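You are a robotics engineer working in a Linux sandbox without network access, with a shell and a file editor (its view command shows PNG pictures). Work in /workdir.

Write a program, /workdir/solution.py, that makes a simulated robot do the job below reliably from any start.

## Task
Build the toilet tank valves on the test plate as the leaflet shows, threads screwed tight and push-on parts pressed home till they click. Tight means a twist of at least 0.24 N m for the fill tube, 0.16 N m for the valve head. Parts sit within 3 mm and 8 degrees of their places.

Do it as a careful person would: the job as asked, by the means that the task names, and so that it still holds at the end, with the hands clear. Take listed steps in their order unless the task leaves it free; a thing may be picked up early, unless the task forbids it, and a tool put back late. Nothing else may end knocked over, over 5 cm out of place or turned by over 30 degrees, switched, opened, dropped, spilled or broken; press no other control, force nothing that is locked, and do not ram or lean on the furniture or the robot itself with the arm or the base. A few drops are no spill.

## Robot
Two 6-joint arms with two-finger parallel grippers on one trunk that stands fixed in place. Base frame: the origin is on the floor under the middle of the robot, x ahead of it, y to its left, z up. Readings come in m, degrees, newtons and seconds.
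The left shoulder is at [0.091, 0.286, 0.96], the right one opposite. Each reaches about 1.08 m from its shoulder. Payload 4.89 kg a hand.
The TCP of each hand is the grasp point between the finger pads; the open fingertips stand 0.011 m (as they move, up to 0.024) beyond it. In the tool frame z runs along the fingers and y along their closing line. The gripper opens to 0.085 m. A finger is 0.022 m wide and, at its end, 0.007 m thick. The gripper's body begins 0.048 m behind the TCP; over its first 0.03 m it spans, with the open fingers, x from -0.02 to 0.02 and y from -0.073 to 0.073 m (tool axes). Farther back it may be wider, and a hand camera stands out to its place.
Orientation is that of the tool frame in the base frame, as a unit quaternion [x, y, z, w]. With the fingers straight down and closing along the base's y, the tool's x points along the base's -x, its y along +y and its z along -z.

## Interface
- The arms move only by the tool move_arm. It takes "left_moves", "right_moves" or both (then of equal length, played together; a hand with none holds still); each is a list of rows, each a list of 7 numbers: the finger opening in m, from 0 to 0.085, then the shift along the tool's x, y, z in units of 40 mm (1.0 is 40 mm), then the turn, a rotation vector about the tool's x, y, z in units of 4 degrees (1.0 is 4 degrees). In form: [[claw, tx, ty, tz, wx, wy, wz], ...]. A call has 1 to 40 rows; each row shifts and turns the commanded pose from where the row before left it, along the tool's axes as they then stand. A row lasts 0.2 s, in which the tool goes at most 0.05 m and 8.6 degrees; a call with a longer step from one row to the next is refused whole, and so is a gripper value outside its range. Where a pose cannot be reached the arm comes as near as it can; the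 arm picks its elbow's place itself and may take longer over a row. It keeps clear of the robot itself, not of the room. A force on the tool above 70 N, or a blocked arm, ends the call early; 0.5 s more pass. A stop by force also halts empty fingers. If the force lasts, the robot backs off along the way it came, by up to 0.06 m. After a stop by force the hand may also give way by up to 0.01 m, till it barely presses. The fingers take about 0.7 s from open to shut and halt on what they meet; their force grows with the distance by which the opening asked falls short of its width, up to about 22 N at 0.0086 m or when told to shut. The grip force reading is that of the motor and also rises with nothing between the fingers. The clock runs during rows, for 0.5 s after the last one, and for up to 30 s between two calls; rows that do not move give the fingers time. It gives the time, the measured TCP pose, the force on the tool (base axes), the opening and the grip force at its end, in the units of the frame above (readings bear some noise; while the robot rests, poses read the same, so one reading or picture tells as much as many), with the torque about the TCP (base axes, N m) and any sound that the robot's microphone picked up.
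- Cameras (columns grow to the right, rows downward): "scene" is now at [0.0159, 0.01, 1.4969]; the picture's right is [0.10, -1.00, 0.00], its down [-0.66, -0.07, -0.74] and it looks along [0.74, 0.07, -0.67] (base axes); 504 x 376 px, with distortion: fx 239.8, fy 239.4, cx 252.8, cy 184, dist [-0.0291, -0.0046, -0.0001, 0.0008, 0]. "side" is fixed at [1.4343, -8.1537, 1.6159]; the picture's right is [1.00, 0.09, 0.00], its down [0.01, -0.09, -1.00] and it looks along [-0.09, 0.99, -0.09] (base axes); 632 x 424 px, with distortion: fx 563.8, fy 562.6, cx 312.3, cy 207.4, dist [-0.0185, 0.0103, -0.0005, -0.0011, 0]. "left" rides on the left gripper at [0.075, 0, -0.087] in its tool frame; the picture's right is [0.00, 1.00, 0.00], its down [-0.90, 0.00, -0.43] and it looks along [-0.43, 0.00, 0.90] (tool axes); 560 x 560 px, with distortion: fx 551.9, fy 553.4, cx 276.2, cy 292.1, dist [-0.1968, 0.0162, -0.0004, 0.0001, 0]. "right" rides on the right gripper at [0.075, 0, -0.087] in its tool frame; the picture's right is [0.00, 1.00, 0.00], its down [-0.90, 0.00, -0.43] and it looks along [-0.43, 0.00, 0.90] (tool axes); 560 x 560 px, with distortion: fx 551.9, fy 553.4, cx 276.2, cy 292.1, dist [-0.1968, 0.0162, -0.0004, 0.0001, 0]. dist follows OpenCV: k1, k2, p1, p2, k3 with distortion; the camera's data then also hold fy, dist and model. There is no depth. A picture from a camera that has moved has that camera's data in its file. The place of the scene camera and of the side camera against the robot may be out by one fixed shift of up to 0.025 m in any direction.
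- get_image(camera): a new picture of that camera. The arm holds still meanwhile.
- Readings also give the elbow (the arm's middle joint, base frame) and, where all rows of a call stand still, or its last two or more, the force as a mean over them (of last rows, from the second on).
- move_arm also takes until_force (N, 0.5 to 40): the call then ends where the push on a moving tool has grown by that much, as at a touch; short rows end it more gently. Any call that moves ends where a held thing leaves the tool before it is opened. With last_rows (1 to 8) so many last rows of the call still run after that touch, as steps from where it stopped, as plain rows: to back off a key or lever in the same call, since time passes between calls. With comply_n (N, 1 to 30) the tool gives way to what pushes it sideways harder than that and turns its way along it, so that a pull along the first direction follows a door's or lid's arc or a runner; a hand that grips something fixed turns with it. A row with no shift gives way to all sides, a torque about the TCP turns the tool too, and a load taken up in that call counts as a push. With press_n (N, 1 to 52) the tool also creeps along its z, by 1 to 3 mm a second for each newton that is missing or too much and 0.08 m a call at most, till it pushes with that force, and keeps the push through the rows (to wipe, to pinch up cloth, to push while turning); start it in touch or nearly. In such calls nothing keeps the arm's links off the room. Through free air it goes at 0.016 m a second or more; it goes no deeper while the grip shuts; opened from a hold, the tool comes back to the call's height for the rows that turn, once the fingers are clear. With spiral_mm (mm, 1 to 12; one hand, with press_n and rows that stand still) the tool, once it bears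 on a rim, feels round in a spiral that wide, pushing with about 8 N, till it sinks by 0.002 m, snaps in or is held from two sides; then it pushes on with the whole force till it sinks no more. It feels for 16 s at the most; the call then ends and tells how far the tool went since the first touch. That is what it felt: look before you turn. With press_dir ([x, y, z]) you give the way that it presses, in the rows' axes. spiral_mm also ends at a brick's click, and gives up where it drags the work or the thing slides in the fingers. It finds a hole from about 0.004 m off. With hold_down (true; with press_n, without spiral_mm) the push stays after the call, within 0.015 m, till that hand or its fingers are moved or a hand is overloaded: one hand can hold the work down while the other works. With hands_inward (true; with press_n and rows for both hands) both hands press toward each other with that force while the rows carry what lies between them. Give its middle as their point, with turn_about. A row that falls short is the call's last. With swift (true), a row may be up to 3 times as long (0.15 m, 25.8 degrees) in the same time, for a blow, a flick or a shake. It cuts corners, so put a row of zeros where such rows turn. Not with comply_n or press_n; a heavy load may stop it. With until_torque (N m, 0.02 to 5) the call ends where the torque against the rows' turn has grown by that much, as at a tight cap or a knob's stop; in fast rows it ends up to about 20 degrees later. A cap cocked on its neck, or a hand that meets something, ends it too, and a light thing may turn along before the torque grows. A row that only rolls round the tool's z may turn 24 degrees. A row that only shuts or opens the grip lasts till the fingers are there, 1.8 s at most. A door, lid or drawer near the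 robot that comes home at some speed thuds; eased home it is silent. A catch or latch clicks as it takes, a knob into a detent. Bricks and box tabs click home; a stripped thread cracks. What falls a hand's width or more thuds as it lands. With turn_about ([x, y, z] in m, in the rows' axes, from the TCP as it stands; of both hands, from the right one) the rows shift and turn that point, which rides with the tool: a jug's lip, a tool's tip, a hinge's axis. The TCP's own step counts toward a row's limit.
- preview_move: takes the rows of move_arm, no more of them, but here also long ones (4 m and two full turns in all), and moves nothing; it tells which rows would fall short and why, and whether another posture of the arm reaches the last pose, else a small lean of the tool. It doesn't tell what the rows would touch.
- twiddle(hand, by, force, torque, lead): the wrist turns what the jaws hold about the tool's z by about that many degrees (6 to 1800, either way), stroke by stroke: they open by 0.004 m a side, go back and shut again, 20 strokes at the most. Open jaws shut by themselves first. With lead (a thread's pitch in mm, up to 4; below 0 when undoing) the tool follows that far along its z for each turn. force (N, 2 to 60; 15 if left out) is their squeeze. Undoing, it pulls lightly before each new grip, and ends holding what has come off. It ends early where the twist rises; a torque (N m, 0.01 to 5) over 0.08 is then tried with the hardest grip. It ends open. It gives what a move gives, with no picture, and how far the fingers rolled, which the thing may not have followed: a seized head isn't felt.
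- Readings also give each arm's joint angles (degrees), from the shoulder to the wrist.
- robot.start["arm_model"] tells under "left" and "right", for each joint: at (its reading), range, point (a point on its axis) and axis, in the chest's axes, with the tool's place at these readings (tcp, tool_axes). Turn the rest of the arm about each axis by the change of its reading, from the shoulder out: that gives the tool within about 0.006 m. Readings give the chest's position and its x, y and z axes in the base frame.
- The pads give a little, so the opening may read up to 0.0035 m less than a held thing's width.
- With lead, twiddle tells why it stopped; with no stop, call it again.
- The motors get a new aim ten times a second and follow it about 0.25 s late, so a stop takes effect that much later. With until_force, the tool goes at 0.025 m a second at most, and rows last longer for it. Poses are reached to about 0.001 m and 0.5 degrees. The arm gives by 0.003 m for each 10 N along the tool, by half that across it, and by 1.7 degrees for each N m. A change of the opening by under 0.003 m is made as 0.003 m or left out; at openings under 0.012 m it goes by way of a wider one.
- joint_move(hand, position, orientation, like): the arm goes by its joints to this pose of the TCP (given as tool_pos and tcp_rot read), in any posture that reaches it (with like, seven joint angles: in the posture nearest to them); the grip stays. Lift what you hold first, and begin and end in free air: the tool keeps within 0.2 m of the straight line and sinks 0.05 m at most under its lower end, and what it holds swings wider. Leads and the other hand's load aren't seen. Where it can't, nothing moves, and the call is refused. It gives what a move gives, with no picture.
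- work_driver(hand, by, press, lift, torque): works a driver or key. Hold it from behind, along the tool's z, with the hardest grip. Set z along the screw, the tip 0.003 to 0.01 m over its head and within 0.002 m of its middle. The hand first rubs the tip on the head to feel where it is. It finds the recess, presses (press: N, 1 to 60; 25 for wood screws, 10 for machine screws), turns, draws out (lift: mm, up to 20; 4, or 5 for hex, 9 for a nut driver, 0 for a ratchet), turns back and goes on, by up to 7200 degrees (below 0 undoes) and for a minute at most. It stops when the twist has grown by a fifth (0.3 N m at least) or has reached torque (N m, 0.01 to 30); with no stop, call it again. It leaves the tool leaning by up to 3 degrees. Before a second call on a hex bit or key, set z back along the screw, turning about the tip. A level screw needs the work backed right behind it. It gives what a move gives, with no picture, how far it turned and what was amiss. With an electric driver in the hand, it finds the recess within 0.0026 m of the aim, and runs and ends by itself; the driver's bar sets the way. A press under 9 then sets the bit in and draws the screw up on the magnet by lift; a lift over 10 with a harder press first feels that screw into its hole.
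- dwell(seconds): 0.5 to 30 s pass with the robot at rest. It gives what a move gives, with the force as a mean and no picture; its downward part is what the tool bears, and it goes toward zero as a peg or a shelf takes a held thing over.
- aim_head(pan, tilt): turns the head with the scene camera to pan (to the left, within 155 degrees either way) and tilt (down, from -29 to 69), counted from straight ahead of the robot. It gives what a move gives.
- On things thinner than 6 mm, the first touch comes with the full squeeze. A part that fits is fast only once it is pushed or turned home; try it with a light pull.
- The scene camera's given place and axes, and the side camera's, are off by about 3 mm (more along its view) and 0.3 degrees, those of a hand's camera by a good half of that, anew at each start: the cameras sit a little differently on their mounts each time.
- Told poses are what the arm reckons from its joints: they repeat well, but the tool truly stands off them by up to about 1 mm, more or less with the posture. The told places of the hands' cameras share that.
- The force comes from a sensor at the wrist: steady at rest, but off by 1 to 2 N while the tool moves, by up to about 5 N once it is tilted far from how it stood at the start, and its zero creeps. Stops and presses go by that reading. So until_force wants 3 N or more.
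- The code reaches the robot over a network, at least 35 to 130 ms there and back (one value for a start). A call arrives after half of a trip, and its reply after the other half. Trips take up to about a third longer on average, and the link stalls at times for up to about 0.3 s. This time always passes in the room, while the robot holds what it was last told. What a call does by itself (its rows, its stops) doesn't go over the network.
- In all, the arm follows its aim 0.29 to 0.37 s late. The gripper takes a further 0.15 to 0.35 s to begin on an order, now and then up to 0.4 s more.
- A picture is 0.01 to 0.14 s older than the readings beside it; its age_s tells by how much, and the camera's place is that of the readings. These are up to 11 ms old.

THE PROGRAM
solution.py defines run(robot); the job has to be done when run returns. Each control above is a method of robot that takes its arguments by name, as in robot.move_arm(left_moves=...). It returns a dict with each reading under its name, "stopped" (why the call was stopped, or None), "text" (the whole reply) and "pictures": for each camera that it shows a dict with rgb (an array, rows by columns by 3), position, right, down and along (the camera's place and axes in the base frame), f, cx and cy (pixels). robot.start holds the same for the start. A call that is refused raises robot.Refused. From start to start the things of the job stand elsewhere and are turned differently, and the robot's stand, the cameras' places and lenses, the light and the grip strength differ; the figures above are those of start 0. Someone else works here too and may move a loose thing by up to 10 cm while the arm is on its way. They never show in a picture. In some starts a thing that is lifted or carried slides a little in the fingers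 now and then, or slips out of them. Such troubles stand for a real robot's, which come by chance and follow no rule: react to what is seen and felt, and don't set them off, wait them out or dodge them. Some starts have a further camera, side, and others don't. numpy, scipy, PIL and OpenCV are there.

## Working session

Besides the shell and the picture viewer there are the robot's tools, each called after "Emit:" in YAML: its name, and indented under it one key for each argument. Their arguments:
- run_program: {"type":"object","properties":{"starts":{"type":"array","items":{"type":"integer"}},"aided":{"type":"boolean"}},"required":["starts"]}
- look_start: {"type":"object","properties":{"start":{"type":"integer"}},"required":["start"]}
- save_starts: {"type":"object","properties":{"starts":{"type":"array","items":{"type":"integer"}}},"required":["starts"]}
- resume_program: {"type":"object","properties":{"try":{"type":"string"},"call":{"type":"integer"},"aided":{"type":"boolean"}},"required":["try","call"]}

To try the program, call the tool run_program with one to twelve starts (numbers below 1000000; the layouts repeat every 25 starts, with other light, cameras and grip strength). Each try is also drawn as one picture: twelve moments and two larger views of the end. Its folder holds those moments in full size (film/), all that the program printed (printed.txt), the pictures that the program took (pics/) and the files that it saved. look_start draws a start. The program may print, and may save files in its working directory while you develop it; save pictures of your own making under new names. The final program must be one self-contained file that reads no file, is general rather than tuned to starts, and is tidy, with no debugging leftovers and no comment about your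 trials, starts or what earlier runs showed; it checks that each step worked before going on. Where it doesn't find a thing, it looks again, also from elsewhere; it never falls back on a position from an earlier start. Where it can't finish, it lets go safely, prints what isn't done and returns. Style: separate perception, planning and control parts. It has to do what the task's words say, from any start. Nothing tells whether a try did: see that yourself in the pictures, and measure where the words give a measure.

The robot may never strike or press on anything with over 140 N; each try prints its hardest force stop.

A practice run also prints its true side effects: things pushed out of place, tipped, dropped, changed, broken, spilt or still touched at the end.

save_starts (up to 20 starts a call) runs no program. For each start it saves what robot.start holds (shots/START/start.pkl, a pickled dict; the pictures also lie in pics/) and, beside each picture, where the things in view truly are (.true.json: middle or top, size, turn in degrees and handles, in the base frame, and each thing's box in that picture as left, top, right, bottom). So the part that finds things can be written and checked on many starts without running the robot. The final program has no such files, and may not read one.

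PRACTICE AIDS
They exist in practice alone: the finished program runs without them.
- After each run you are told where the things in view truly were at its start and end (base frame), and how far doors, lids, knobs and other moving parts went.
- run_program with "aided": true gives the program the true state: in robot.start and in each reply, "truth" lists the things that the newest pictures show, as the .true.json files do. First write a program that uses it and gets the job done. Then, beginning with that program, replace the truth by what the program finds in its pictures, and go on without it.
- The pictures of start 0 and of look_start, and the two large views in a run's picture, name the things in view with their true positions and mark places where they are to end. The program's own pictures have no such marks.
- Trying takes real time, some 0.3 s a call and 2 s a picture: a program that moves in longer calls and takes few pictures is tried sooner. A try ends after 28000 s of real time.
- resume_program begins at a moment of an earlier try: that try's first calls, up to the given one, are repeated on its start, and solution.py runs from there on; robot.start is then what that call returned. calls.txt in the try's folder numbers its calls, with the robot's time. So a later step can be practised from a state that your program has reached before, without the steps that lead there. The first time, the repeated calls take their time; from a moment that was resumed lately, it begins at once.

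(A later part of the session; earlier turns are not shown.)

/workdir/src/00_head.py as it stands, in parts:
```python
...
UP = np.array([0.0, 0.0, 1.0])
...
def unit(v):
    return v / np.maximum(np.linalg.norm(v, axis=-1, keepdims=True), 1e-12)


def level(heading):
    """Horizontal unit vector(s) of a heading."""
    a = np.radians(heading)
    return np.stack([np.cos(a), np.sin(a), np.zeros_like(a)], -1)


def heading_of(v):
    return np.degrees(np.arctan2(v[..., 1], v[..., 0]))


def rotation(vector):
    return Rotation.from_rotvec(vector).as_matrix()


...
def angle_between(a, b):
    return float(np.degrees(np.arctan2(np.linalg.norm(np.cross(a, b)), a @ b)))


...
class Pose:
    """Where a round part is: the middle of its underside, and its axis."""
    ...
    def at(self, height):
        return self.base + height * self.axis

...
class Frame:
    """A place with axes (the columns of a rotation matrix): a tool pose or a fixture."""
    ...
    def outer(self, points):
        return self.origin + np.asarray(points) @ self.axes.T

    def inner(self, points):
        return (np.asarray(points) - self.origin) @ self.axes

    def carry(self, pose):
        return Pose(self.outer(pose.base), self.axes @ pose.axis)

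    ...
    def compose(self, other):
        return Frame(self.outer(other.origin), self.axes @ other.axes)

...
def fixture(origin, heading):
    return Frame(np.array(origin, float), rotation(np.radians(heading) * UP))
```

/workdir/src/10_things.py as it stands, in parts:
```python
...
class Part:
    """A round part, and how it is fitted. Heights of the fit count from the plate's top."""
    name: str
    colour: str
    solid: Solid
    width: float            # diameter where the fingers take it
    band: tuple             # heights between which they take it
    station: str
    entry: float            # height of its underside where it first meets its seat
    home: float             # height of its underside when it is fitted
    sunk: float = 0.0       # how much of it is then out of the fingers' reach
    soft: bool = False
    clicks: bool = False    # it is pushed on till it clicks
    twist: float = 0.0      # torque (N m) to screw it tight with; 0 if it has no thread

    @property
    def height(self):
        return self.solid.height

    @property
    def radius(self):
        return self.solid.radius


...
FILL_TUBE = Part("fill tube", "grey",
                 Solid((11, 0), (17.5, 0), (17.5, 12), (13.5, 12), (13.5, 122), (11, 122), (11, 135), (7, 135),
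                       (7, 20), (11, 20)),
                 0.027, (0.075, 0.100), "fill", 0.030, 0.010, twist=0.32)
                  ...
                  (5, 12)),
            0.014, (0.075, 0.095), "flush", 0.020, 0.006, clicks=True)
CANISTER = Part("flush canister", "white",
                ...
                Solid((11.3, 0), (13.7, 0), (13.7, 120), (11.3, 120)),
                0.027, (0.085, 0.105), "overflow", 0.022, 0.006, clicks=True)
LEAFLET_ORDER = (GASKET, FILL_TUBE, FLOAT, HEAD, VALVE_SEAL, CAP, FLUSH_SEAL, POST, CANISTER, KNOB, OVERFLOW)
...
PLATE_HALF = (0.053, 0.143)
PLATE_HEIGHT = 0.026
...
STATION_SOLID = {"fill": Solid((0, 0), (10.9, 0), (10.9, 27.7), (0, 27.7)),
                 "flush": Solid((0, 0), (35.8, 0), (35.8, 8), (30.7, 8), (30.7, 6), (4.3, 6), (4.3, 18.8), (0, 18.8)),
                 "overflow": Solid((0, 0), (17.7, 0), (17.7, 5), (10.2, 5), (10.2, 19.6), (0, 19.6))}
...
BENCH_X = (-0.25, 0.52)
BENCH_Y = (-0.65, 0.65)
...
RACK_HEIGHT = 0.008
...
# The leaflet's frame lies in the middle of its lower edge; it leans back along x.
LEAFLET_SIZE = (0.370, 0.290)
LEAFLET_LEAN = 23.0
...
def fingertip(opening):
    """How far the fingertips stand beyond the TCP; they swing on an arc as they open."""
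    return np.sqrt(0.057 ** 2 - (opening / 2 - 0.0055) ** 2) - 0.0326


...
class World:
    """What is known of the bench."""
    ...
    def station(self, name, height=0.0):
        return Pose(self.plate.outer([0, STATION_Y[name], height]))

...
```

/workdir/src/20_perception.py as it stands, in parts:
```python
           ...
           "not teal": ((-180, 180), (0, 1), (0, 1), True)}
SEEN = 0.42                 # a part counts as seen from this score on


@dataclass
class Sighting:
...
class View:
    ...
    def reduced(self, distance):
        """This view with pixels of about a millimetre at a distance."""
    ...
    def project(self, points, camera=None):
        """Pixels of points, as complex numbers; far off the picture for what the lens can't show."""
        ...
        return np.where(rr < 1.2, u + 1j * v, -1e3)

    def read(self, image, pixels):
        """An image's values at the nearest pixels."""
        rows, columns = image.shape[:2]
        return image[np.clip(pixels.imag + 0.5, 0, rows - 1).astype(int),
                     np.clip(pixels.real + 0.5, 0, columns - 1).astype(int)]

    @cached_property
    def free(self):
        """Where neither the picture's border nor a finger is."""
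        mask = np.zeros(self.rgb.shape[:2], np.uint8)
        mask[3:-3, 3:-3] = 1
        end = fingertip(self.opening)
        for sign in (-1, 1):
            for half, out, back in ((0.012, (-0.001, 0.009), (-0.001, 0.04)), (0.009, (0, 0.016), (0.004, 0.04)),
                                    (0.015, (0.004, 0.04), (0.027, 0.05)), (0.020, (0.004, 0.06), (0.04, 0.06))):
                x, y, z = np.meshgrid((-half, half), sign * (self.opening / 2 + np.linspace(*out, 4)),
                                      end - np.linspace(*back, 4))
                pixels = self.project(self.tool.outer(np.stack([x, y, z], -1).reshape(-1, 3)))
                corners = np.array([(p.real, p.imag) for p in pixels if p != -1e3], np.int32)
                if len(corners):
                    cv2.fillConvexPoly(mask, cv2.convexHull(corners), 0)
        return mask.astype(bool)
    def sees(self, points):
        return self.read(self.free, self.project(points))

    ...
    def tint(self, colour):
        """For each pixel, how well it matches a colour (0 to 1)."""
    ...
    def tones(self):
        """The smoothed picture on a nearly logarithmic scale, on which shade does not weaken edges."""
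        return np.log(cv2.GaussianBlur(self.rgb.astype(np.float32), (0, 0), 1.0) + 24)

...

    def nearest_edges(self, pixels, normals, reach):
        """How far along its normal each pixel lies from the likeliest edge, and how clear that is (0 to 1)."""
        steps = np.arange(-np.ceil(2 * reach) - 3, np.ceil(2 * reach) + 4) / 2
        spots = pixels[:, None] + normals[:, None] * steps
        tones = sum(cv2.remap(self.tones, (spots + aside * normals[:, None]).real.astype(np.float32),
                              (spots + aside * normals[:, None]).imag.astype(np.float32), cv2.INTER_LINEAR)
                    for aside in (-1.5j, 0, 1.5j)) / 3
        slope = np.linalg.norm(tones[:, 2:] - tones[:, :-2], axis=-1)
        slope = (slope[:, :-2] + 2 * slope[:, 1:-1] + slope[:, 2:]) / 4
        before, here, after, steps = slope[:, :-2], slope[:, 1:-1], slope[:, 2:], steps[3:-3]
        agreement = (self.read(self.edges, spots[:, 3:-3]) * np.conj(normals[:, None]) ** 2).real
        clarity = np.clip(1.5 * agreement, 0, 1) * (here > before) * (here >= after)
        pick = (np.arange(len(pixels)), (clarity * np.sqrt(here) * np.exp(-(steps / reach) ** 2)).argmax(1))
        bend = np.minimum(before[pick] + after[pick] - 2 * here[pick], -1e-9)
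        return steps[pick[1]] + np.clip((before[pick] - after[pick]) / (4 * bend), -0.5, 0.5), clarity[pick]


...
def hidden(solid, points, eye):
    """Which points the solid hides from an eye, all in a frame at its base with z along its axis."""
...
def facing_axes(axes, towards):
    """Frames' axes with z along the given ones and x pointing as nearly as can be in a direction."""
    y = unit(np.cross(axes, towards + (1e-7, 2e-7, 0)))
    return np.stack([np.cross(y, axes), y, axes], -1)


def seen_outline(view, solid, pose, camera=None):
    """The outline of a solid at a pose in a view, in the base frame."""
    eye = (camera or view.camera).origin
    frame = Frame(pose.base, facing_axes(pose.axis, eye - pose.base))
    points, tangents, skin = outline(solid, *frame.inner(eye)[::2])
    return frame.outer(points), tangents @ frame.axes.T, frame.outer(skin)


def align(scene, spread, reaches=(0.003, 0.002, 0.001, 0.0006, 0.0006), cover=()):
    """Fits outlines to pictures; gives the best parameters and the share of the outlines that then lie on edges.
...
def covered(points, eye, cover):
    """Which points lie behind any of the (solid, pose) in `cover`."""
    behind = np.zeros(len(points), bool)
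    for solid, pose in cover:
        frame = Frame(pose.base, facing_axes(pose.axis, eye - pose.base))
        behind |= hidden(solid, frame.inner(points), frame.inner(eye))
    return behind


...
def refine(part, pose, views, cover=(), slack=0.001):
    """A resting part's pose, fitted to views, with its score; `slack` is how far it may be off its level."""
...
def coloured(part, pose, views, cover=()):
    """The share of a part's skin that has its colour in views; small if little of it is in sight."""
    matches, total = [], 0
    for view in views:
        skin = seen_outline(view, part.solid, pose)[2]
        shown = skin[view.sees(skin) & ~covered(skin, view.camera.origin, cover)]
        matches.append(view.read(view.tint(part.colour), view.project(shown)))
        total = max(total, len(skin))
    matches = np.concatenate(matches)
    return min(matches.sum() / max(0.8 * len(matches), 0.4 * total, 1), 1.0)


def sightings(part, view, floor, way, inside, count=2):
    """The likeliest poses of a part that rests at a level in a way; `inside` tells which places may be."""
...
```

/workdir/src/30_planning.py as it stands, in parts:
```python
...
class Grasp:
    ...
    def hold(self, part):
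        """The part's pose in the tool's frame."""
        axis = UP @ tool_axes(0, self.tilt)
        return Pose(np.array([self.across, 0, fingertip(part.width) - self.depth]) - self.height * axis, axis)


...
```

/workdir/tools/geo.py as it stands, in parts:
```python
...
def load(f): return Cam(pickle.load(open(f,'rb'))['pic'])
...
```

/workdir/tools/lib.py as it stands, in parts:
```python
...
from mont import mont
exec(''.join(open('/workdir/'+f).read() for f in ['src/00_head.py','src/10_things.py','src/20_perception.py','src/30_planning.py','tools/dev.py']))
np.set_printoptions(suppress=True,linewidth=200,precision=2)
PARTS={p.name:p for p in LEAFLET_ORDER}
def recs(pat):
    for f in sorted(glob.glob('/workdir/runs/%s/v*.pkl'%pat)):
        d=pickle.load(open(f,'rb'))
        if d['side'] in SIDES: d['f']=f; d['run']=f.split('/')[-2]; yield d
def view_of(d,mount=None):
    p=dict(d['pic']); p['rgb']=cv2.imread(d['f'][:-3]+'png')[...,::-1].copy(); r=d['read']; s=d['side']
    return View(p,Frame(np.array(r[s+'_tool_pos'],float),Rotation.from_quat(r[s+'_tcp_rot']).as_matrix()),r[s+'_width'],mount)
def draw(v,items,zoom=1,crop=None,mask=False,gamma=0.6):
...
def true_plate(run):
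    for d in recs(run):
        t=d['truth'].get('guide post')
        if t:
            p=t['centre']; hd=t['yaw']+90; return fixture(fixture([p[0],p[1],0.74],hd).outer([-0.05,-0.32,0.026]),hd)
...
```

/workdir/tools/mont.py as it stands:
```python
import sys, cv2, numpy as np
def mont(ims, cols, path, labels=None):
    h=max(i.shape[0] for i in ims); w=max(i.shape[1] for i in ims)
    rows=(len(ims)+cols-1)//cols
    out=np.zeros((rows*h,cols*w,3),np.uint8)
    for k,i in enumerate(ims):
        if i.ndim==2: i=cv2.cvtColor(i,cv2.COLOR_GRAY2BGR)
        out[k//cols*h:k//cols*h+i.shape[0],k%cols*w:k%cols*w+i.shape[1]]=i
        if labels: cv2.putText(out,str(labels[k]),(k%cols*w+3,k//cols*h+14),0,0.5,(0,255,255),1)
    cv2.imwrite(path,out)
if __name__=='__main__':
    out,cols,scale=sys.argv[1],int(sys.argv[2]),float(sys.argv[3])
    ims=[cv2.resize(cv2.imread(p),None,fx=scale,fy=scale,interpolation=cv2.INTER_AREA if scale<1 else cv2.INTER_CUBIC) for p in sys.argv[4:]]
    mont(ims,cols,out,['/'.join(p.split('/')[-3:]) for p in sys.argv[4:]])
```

View /workdir/tmp/m.png

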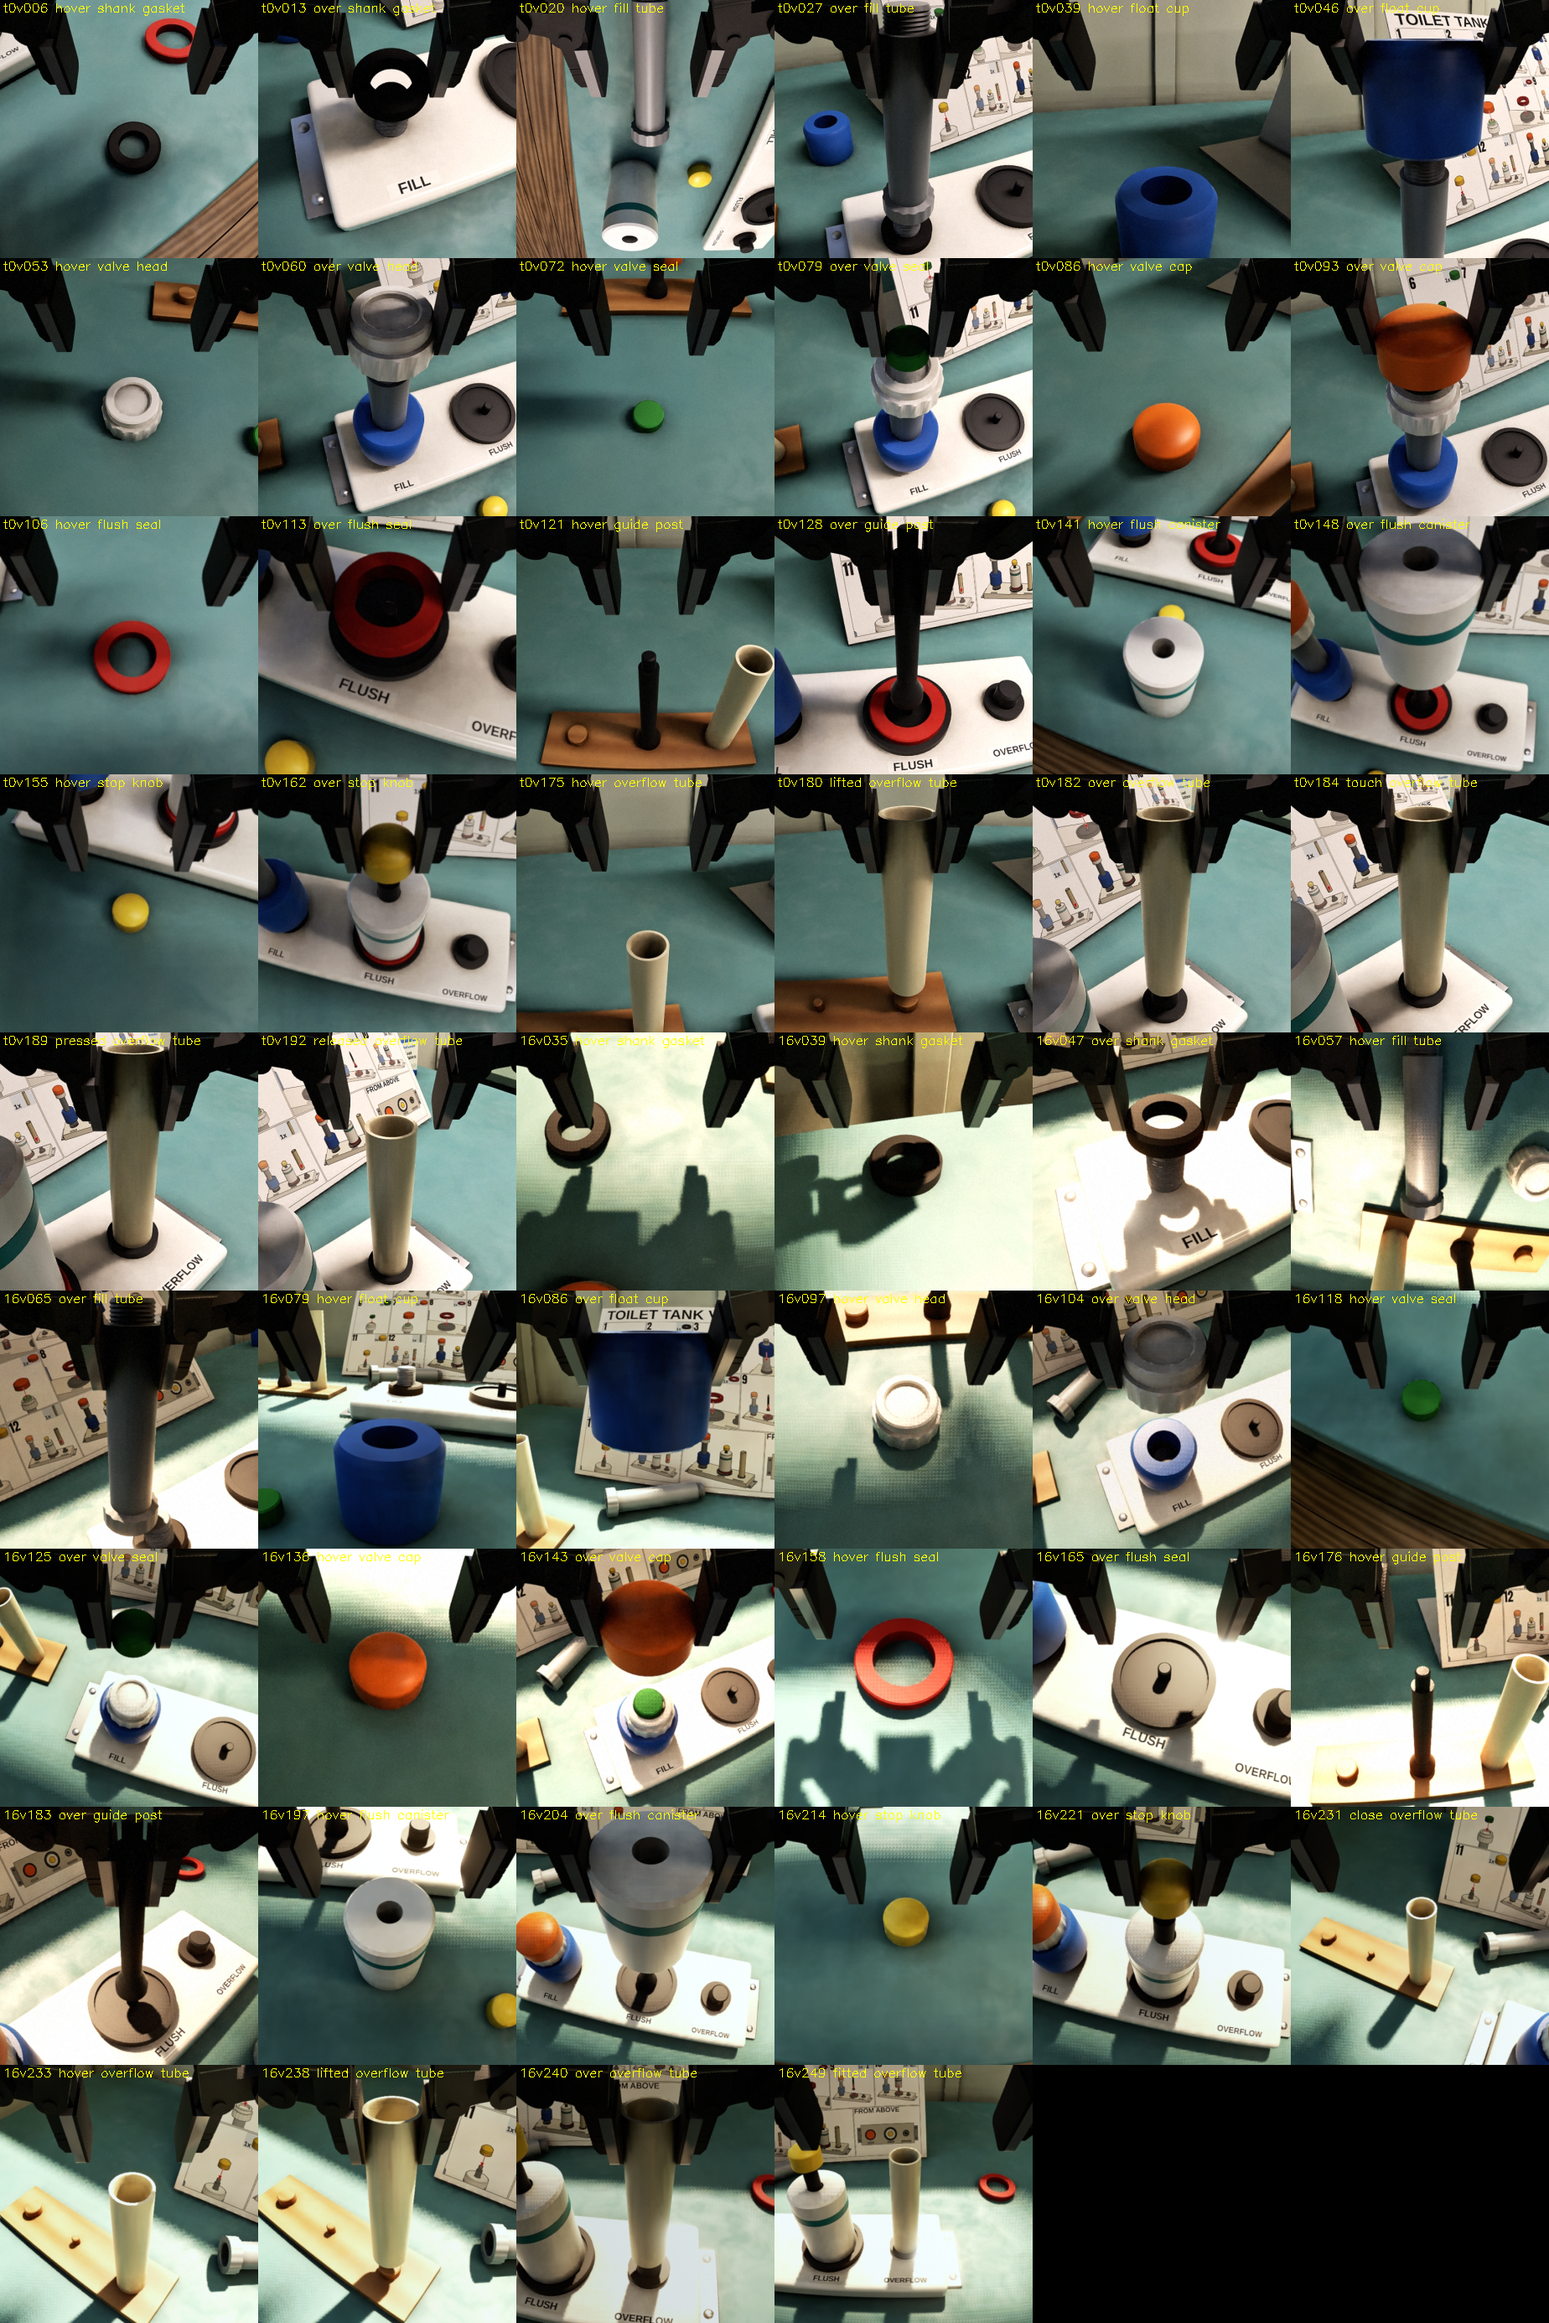

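```bash
cd /workdir && python - <<'EOF'
s=open('src/20_perception.py').read()
s=s.replace('''    behind = np.zeros(len(points), bool)
    for solid, pose in cover:
        frame = Frame(pose.base, facing_axes(pose.axis, eye - pose.base))
        behind |= hidden(solid, frame.inner(points), frame.inner(eye))
    return behind
''','''    behind, rays = np.zeros(len(points), bool), unit(points - eye)
    for solid, pose in cover:
        near = (np.linalg.norm(np.cross(rays, pose.at(solid.height / 2) - eye), axis=1)
                < np.hypot(solid.radius, solid.height / 2))
        if near.any():
            frame = Frame(pose.base, facing_axes(pose.axis, eye - pose.base))
            behind[near] |= hidden(solid, frame.inner(points[near]), frame.inner(eye))
    return behind
''')
s+='''
def leaflet_face(frames, across, up):
    """Points of the leaflet's face, for rows of its frame's origin and heading."""
    lean = np.radians(LEAFLET_LEAN)
    back = level(frames[:, 3]) * np.sin(lean) + UP * np.cos(lean)
    return frames[:, None, :3] + across[:, None] * level(frames[:, 3] + 90)[:, None] + up[:, None] * back[:, None]


def find_leaflet(views, plate):
    """The leaflet's frame, if it is seen: its borders are edges with paper inside them and the bench outside."""
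    half = LEAFLET_SIZE[0] / 2
    border = np.concatenate([np.linspace(-half, half, 14)[1:-1], np.repeat([-half, half], 3)
                             + 1j * np.tile([0.02, 0.05, 0.08], 2)])
    inwards = np.concatenate([np.full(12, 1j), np.repeat([1, -1], 3)])

    def scores(places):
        frames = np.column_stack([plate.outer(places[:, :3]), places[:, 3] + heading_of(plate.axes[:, 0])])
        total = 0
        for view in (view.reduced(0.15) for view in views):
            on, inside, outside, along = (view.project(leaflet_face(frames, spots.real, spots.imag)) for spots in (
                border, border + 0.010 * inwards, border - 0.010 * inwards, border + 1e-4j * inwards))
            edge = -(view.read(view.edges, on) * np.conj(along - on) / (along - on + 1e-12)).real
            paper = view.tint("not teal")
            total = total + ((0.5 * edge + 1.5 * view.read(paper, inside) - view.read(paper, outside) - 0.75)
                             * view.read(view.free, inside) * view.read(view.free, outside)).sum(1)
        return total

    def grid(*ranges):
        return np.stack(np.meshgrid(*ranges), -1).reshape(-1, 4)

    places = grid(np.arange(0.10, 0.45, 0.012), np.arange(-0.5, 0.5, 0.016), -PLATE_HEIGHT, np.arange(-24, 25, 4))
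    places = places[np.argsort(-scores(places))[:20]]
    places = (places[:, None] + grid((-0.006, 0, 0.006), (-0.008, 0, 0.008), 0, (-2, 0, 2))).reshape(-1, 4)
    rated = scores(places)
    best = places[rated.argmax()]
    return fixture(plate.outer(best[:3]), best[3] + heading_of(plate.axes[:, 0])) if rated.max() > 4 else None


def behind_leaflet(points, eye, leaflet):
    """Which points the leaflet hides from an eye."""
    if leaflet is None:
        return np.zeros(len(points), bool)
    face = leaflet.compose(Frame(np.zeros(3), rotation([0, np.radians(LEAFLET_LEAN), 0])))
    points, eye = face.inner(points), face.inner(eye)
    on = eye + (points - eye) * (eye[0] / (eye[0] - points[:, :1] - 1e-9))
    return (points[:, 0] > -0.008) & (abs(on[:, 1]) < LEAFLET_SIZE[0] / 2 + 0.01) & (on[:, 2] < LEAFLET_SIZE[1])


def others(world, part):
    """All round things on the bench but one part, as (solid, pose)."""
    return ([(other.solid, pose) for other, pose in world.poses.items() if other is not part]
            + [(solid, world.station(name)) for name, solid in STATION_SOLID.items()])


def showing(views, part, pose, count=3):
    """The few views that show the most of a part at a pose."""
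    def size(view):
        skin = seen_outline(view, part.solid, pose)[2]
        share = view.sees(skin).mean() if len(skin) else 0.0
        return (share > 0.45) * share / np.linalg.norm(pose.base - view.camera.origin)

    sizes = np.array([size(view) for view in views])
    return [views[i] for i in np.argsort(-sizes)[:count] if sizes[i] > 0]


def search(part, views, world, ways, on_plate=False):
    """Where in these views a loose part may rest in one of these ways, on the bench or else on the plate."""
    floor = world.plate.origin[2] if on_plate else world.bench_z + RACK_HEIGHT * part.racked
    found = []
    for view in views:
        def inside(points):
            x, y, _ = world.plate.inner(points).T
            return ((x > BENCH_X[0]) & (x < BENCH_X[1]) & (y > BENCH_Y[0]) & (y < BENCH_Y[1])
                    & (((abs(x) < PLATE_HALF[0]) & (abs(y) < PLATE_HALF[1])) == on_plate)
                    & ~behind_leaflet(points, view.camera.origin, world.leaflet))

        found += [sighting for way in ways for sighting in sightings(part, view, floor, way, inside)]
    return sorted(found, key=lambda sighting: -sighting.score)


def best_of(part, candidates, views, world):
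    """The candidate that does best in all views that show it, with the other things in the way."""
    rated = [refine(part, candidate.pose, showing(views, part, candidate.pose), others(world, part))
             for candidate in candidates[:5]]
    return max(rated, key=lambda sighting: sighting.score, default=Sighting(None, 0.0))


def held_pose(part, hold, view):
    """A held part's pose in the tool's frame, sought near the one it had, with its score."""
    tool, pivot = view.tool, np.array([0, 0, fingertip(view.opening) - 0.006])
    best = Sighting(hold, 0.0)
    for x, z, tilt in ((0, 0, 0), (0, 0.006, 0), (0, -0.006, 0), (0.006, 0, 0), (-0.006, 0, 0), (0, 0, 0.1), (0, 0, -0.1),
                       (0, 0.012, 0), (0, 0, 0.25), (0, 0, -0.25)):
        def posed(values):
            turn = rotation([values[3], values[4] + tilt, 0])
            return Pose(pivot + turn @ (hold.base - pivot) + values[:3] + (x, 0, z), turn @ hold.axis)

        def camera(values):
            """A squashed part looks as a round one would through a camera that is stretched."""
            squash = tool.axes @ np.diag([1 + values[5], 1 + values[6], 1]) @ tool.axes.T
            middle = tool.outer(posed(values).at(part.height / 2))
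            return Frame(middle + np.linalg.solve(squash, view.camera.origin - middle), squash @ view.camera.axes)

        give = 0.03 if part.soft else 1e-6
        values, support = align(lambda values: [(view, camera(values), part.solid, tool.carry(posed(values)))],
                                (0.002, 0.0006, 0.002, 0.005, 0.03, give, give), (0.003, 0.002, 0.001, 0.0006, 0.0004))
        score = support * coloured(part, tool.carry(posed(values)), [view])
        if score > best.score + 0.03:
            best = Sighting(posed(values), score)
        if best.score > CLEAR:
            break
    return best

'''
s=s.replace('''SEEN = 0.42                 # a part counts as seen from this score on
''','''SEEN = 0.42                 # a part counts as seen from this score on
CLEAR = 0.65                # and as beyond doubt from this one
''')
s=s.replace('''    matches, total = [], 0
    for view in views:
        skin''','''    matches, total = [np.zeros(0)], 0
    for view in views:
        skin''')
open('src/20_perception.py','w').write(s)
s=open('src/10_things.py').read()
s=s.replace('''    soft: bool = False
''','''    soft: bool = False
    racked: bool = False    # it waits on a peg of the rack
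''').replace('"flush", 0.020, 0.006, clicks=True)','"flush", 0.020, 0.006, racked=True, clicks=True)').replace('"overflow", 0.022, 0.006, clicks=True)','"overflow", 0.022, 0.006, racked=True, clicks=True)')
open('src/10_things.py','w').write(s)
EOF
cat > tools/t7.py <<'EOF'
from lib import *
M=pickle.load(open('tmp/mounts.pkl','rb')); ims=[];lb=[]
for pat in sys.argv[2:]:
    R=[d for d in recs(pat)]; run=R[0]['run']; pl=true_plate(run); w=World(pl)
    T={}
    for d in R:
        if d['tag'] in('survey','plate'): T.update(d['truth'])
    vs=[view_of(d,Frame(*M[run,d['side']]) if (run,d['side']) in M else None) for d in R if d['tag']=='survey']
    t0=time.time(); w.leaflet=find_leaflet(vs,pl); t1=time.time()-t0
    out='%s leaflet %s %.0f %.1fs |'%(run,pl.inner(w.leaflet.origin)[:2],heading_of(w.leaflet.axes[:,0])-heading_of(pl.axes[:,0]),t1) if w.leaflet else run+' NO LEAFLET'
    if w.leaflet:
        v=vs[3]; im=v.rgb[...,::-1].copy(); fr=np.r_[w.leaflet.origin,heading_of(w.leaflet.axes[:,0])][None]
        b=np.concatenate([np.linspace(-.185,.185,40),-.185+1j*np.linspace(0,.29,30),.185+1j*np.linspace(0,.29,30)])
        for q in v.project(leaflet_face(fr,b.real,b.imag))[0]: cv2.circle(im,(int(q.real),int(q.imag)),3,(255,0,255),-1)
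        ims.append(cv2.resize(im[::-1,::-1],None,fx=.4,fy=.4)); lb.append(run)
    C={p:search(p,vs,w,['lying' if p is FILL_TUBE else 'upright']) for p in LEAFLET_ORDER}
    for p in sorted(C,key=lambda p:-max([s.score for s in C[p]],default=0)):
        s=best_of(p,C[p],vs,w)
        if s.pose is not None: w.poses[p]=s.pose
        e=np.linalg.norm(s.pose.at(p.height/2)-T[p.name]['centre']) if s.pose is not None else 9
        if s.score<0.7 or e>0.004: out+=' %s %.2f %.0fmm;'%(p.name,s.score,e*1e3)
    print(out,'%.0fs'%(time.time()-t0),flush=True)
mont(ims,8,sys.argv[1],lb)
EOF
(OMP_NUM_THREADS=1 python tools/t7.py tmp/m1.png $(cd runs; ls -d 012*) > tmp/a.txt 2>&1 &  OMP_NUM_THREADS=1 python tools/t7.py tmp/m2.png $(cd runs; ls -d 013*) > tmp/b.txt 2>&1; wait); cat tmp/a.txt tmp/b.txt; python tools/mont.py tmp/m.png 1 1 tmp/m1.png tmp/m2.png
```

```text
012_start13 leaflet [0.22 0.04] -2 1.1s | 9s
012_start14 leaflet [ 0.23 -0.15] 6 1.1s | flush canister 0.54 3mm; 12s
012_start16 leaflet [0.2  0.04] 4 1.4s | fill tube 0.67 1mm; overflow tube 0.55 1mm; valve seal 0.56 2mm; valve head 0.35 6mm; 18s
012_start19 leaflet [ 0.27 -0.08] 8 1.2s | fill tube 0.69 3mm; 9s
012_start2 leaflet [ 0.24 -0.11] 10 1.2s | valve head 0.67 3mm; fill tube 0.71 4mm; 10s
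012_start3 leaflet [ 0.2  -0.08] -10 1.3s | 9s
012_start4 leaflet [ 0.12 -0.16] -2 1.3s | fill tube 0.67 1mm; valve cap 0.45 250mm; 12s
012_start8 leaflet [0.23 0.09] 6 1.1s | 15s
013_start1 leaflet [ 0.21 -0.15] -16 1.3s | fill tube 0.75 4mm; 8s
013_start10 leaflet [ 0.15 -0.15] -12 1.1s | fill tube 0.81 5mm; 8s
013_start11 leaflet [0.24 0.04] 6 1.4s | flush canister 0.67 5mm; 12s
013_start12 leaflet [0.18 0.  ] -4 1.4s | fill tube 0.78 6mm; valve head 0.69 1mm; 13s
013_start16 leaflet [0.2  0.04] 4 1.3s | stop knob 0.69 0mm; flush seal 0.69 2mm; overflow tube 0.56 2mm; fill tube 0.68 1mm; valve head 0.37 5mm; 15s
013_start5 leaflet [0.21 0.06] -2 1.1s | valve head 0.64 2mm; 8s
013_start7 leaflet [ 0.22 -0.04] 8 1.2s | 10s
013_start9 leaflet [ 0.23 -0.04] -6 1.4s | 11s
```

View /workdir/tmp/m.png

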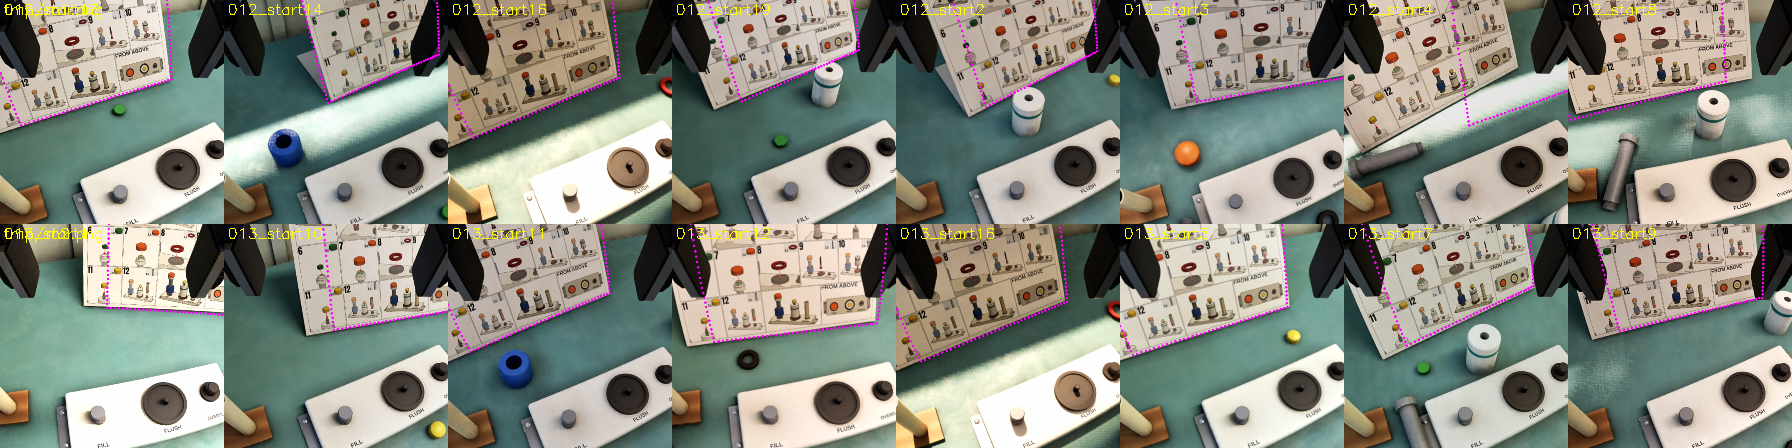

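```bash
cd /workdir && python - <<'EOF'
s=open('src/20_perception.py').read()
s=s.replace('''            paper = view.tint("not teal")
            total = total + ((0.5 * edge + 1.5 * view.read(paper, inside) - view.read(paper, outside) - 0.75)
                             * view.read(view.free, inside) * view.read(view.free, outside)).sum(1)
''','''            paper, drawn = view.tint("not teal"), np.clip(cv2.blur(abs(view.edges), (15, 15)) / 0.35, 0, 1)
            merit = 0.5 * edge + view.read(paper, inside) - view.read(paper, outside) - 0.25
            total = total + ((merit * view.read(view.free, inside) * view.read(view.free, outside)).sum(1)
                             + 0.5 * (view.read(paper * drawn - 0.5 * view.free, face)).sum(1))
''').replace('''            on, inside, outside, along = (view.project(leaflet_face(frames, spots.real, spots.imag)) for spots in (
                border, border + 0.010 * inwards, border - 0.010 * inwards, border + 1e-4j * inwards))
''','''            on, inside, outside, along, face = (
                view.project(leaflet_face(frames, spots.real, spots.imag)) for spots in
                (border, border + 0.01 * inwards, border - 0.01 * inwards, border + 1e-4j * inwards, border + 0.05 * inwards))
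''')
open('src/20_perception.py','w').write(s)
EOF
cat > tools/t8.py <<'EOF'
import lib
from lib import *
M=pickle.load(open('tmp/mounts.pkl','rb')); ims=[];lb=[]
lib.LEAFLET_SIZE=(float(sys.argv[1]),0.29); hw=lib.LEAFLET_SIZE[0]/2
for pat in sys.argv[2:]:
    R=[d for d in recs(pat)]; run=R[0]['run']; pl=true_plate(run); w=World(pl)
    vs=[view_of(d,Frame(*M[run,d['side']]) if (run,d['side']) in M else None) for d in R if d['tag']=='survey']
    w.leaflet=find_leaflet(vs,pl)
    if w.leaflet:
        v=vs[3]; im=v.rgb[...,::-1].copy(); fr=np.r_[w.leaflet.origin,heading_of(w.leaflet.axes[:,0])][None]
        b=np.concatenate([np.linspace(-hw,hw,40),-hw+1j*np.linspace(0,.29,30),hw+1j*np.linspace(0,.29,30)])
        for q in v.project(leaflet_face(fr,b.real,b.imag))[0]: cv2.circle(im,(int(q.real),int(q.imag)),3,(255,0,255),-1)
        ims.append(cv2.resize(im[::-1,::-1],None,fx=.4,fy=.4)); lb.append(run)
    else: print(run,'none')
mont(ims,8,'tmp/m.png',lb)
EOF
python tools/t8.py 0.43 $(cd runs; ls -d 012* 013*)
```

```text
(no output)
```

View /workdir/tmp/m.png

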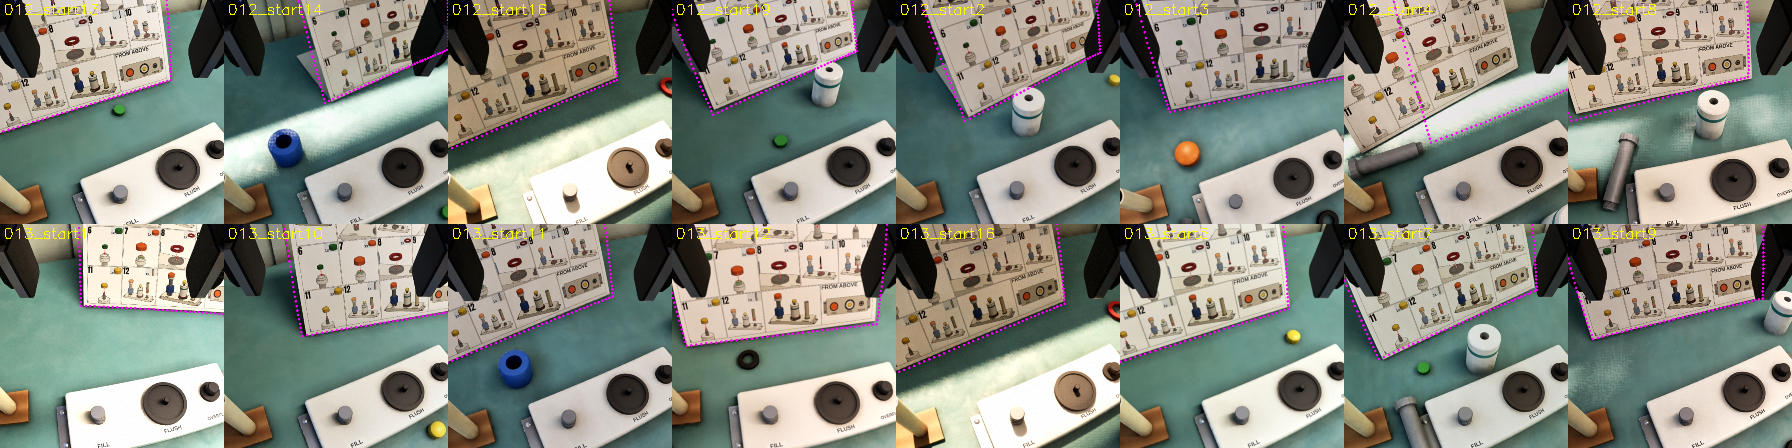

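```bash
cd /workdir && cat > tools/t9.py <<'EOF'
from lib import *
ims=[]
for pat in ('012_start4','012_start16','013_start1'):
    vs=[view_of(d) for d in recs(pat) if d['tag']=='survey']
    for v in vs[1:]:
        v=v.reduced(0.15); ims.append(v.rgb[::-1,::-1,::-1])
    for v in vs[1:]:
        v=v.reduced(0.15)
        g=v.tones.mean(-1); ink=cv2.morphologyEx(g,cv2.MORPH_BLACKHAT,np.ones((5,5)))
        paper=cv2.morphologyEx(v.tint('not teal'),cv2.MORPH_OPEN,np.ones((5,5)))
        pr=np.clip(cv2.blur(np.clip(ink/0.1,0,1)*paper,(17,17))/0.1,0,1)*paper
        ims.append((pr[::-1,::-1]*255).astype(np.uint8))
print(ims[0].shape)
mont(ims,10,'tmp/m.png')
EOF
python tools/t9.py
```

```text
(198, 198, 3)
```

View /workdir/tmp/m.png

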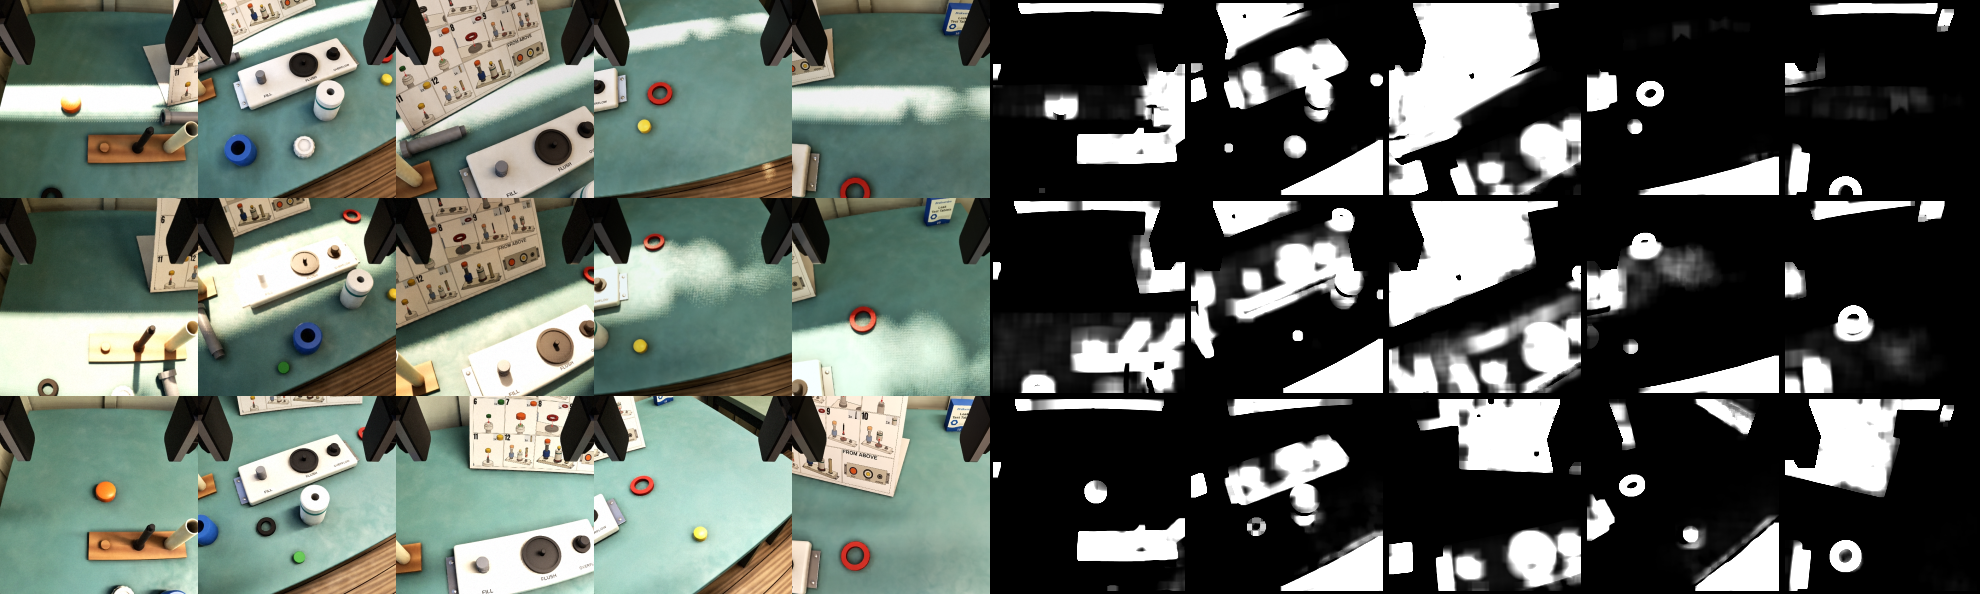

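```bash
cd /workdir && python - <<'EOF'
s=open('src/20_perception.py').read()
s=s.replace('''            paper, drawn = view.tint("not teal"), np.clip(cv2.blur(abs(view.edges), (15, 15)) / 0.35, 0, 1)
            merit = 0.5 * edge + view.read(paper, inside) - view.read(paper, outside) - 0.25
            total = total + ((merit * view.read(view.free, inside) * view.read(view.free, outside)).sum(1)
                             + 0.5 * (view.read(paper * drawn - 0.5 * view.free, face)).sum(1))
''','''            merit = 0.5 * edge + view.read(view.printed, inside) - view.read(view.printed, outside) - 0.25
            total = total + ((merit * view.read(view.free, inside) * view.read(view.free, outside)).sum(1)
                             + view.read(view.printed - 0.7 * view.free, face).sum(1))
''')
s=s.replace('''    def nearest_edges(self''','''    @cached_property
    def printed(self):
        """For each pixel, how much it looks like paper with thin dark lines on it (0 to 1)."""
        ink = cv2.morphologyEx(self.tones.mean(-1), cv2.MORPH_BLACKHAT, np.ones((5, 5)))
        paper = cv2.morphologyEx(self.tint("not teal"), cv2.MORPH_OPEN, np.ones((5, 5)))
        return np.clip(cv2.blur(np.clip(ink / 0.1, 0, 1) * paper, (17, 17)) / 0.1, 0, 1) * paper

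    def nearest_edges(self''')
open('src/20_perception.py','w').write(s)
EOF
sed -i 's/LEAFLET_SIZE = (0.370, 0.290)/LEAFLET_SIZE = (0.425, 0.300)/' src/10_things.py
python tools/t8.py 0.425 $(cd runs; ls -d 012* 013*)
cat > tools/t10.py <<'EOF'
from lib import *
M=pickle.load(open('tmp/mounts.pkl','rb')); ims=[];lb=[]; E={}
for pat in sys.argv[1:]:
    for d in recs(pat):
        tag,_,name=d['tag'].partition(' ')
        if tag not in('lifted','over') or name not in d['truth'] or name=='fill tube': continue
        part=PARTS[name]; v=view_of(d,Frame(*M[d['run'],d['side']]) if (d['run'],d['side']) in M else None)
        t=d['truth'][name]; c=v.tool.inner(t['centre'])
        if np.linalg.norm(c)>0.08 or t['tilt']>3: continue
        ax=UP@v.tool.axes; true=Pose(c-ax*part.height/2,ax)
        rng=np.random.default_rng(len(ims)); guess=Pose(true.base+np.array([rng.uniform(-2,2),0,rng.uniform(-5,5)])*1e-3*[1,1,1]-[0,true.base[1],0],ax)
        t0=time.time(); s=held_pose(part,guess,v); e=v.tool.axes@(s.pose.base-true.base); et=s.pose.base-true.base
        E.setdefault(name,[]).append([s.score,*(et*1e3),np.hypot(*e[:2])*1e3,angle_between(s.pose.axis,ax),time.time()-t0])
        if s.score<0.55 or np.hypot(*e[:2])>0.0025:
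            ims.append(draw(v,[(part.solid,v.tool.carry(s.pose))],0.5)); lb.append('%s %.2f %s'%(d['run'][9:],s.score,(et*1e3).round(0)))
for n,e in E.items():
    e=np.array(e); print('%-15s n%d score min %.2f med %.2f'%(n,len(e),e[:,0].min(),np.median(e[:,0])),'mean',e[:,1:4].mean(0),'sd',e[:,1:4].std(0),'xy rms %.1f max %.1f ang %.1f %.1f t%.2f'%(np.sqrt((e[:,4]**2).mean()),e[:,4].max(),e[:,5].mean(),e[:,5].max(),e[:,6].mean()))
mont(ims[:42],7,'tmp/m2.png',lb)
EOF
python tools/t10.py '013*'
```

```text
shank gasket    n16 score min 0.55 med 0.66 mean [-0.66 -0.07  0.63] sd [0.92 0.61 2.06] xy rms 1.3 max 2.1 ang 0.2 0.5 t0.23
float cup       n14 score min 0.74 med 0.89 mean [ 0.1  -0.05  0.18] sd [0.97 0.76 1.53] xy rms 1.6 max 2.6 ang 0.5 1.4 t0.14
valve head      n14 score min 0.25 med 0.55 mean [ 0.26 -0.27 -1.63] sd [1.45 0.58 1.58] xy rms 1.7 max 3.7 ang 1.3 5.8 t0.43
valve seal      n13 score min 0.56 med 0.77 mean [-0.92 -0.11  0.97] sd [1.67 0.72 2.33] xy rms 2.1 max 4.4 ang 2.3 14.5 t0.13
valve cap       n12 score min 0.52 med 0.72 mean [-0.54 -0.27 -0.63] sd [2.08 0.52 1.88] xy rms 2.3 max 4.5 ang 2.3 14.6 t0.18
flush seal      n10 score min 0.80 med 0.87 mean [0.45 0.26 0.33] sd [0.52 0.45 1.12] xy rms 0.9 max 1.4 ang 0.5 0.7 t0.10
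guide post      n12 score min 0.69 med 0.77 mean [ 0.74 -0.1  -1.65] sd [1.23 0.83 2.49] xy rms 1.8 max 3.9 ang 0.4 1.2 t0.11
flush canister  n12 score min 0.69 med 0.80 mean [0.1  0.22 0.78] sd [0.39 0.46 0.89] xy rms 0.7 max 1.0 ang 0.2 0.4 t0.10
stop knob       n12 score min 0.67 med 0.80 mean [-0.03  0.05  1.34] sd [1.2  0.36 2.02] xy rms 1.4 max 2.7 ang 0.0 0.1 t0.10
overflow tube   n12 score min 0.55 med 0.83 mean [-0.49 -0.04 -0.43] sd [2.63 1.13 1.32] xy rms 2.9 max 8.8 ang 0.8 5.3 t0.13
```

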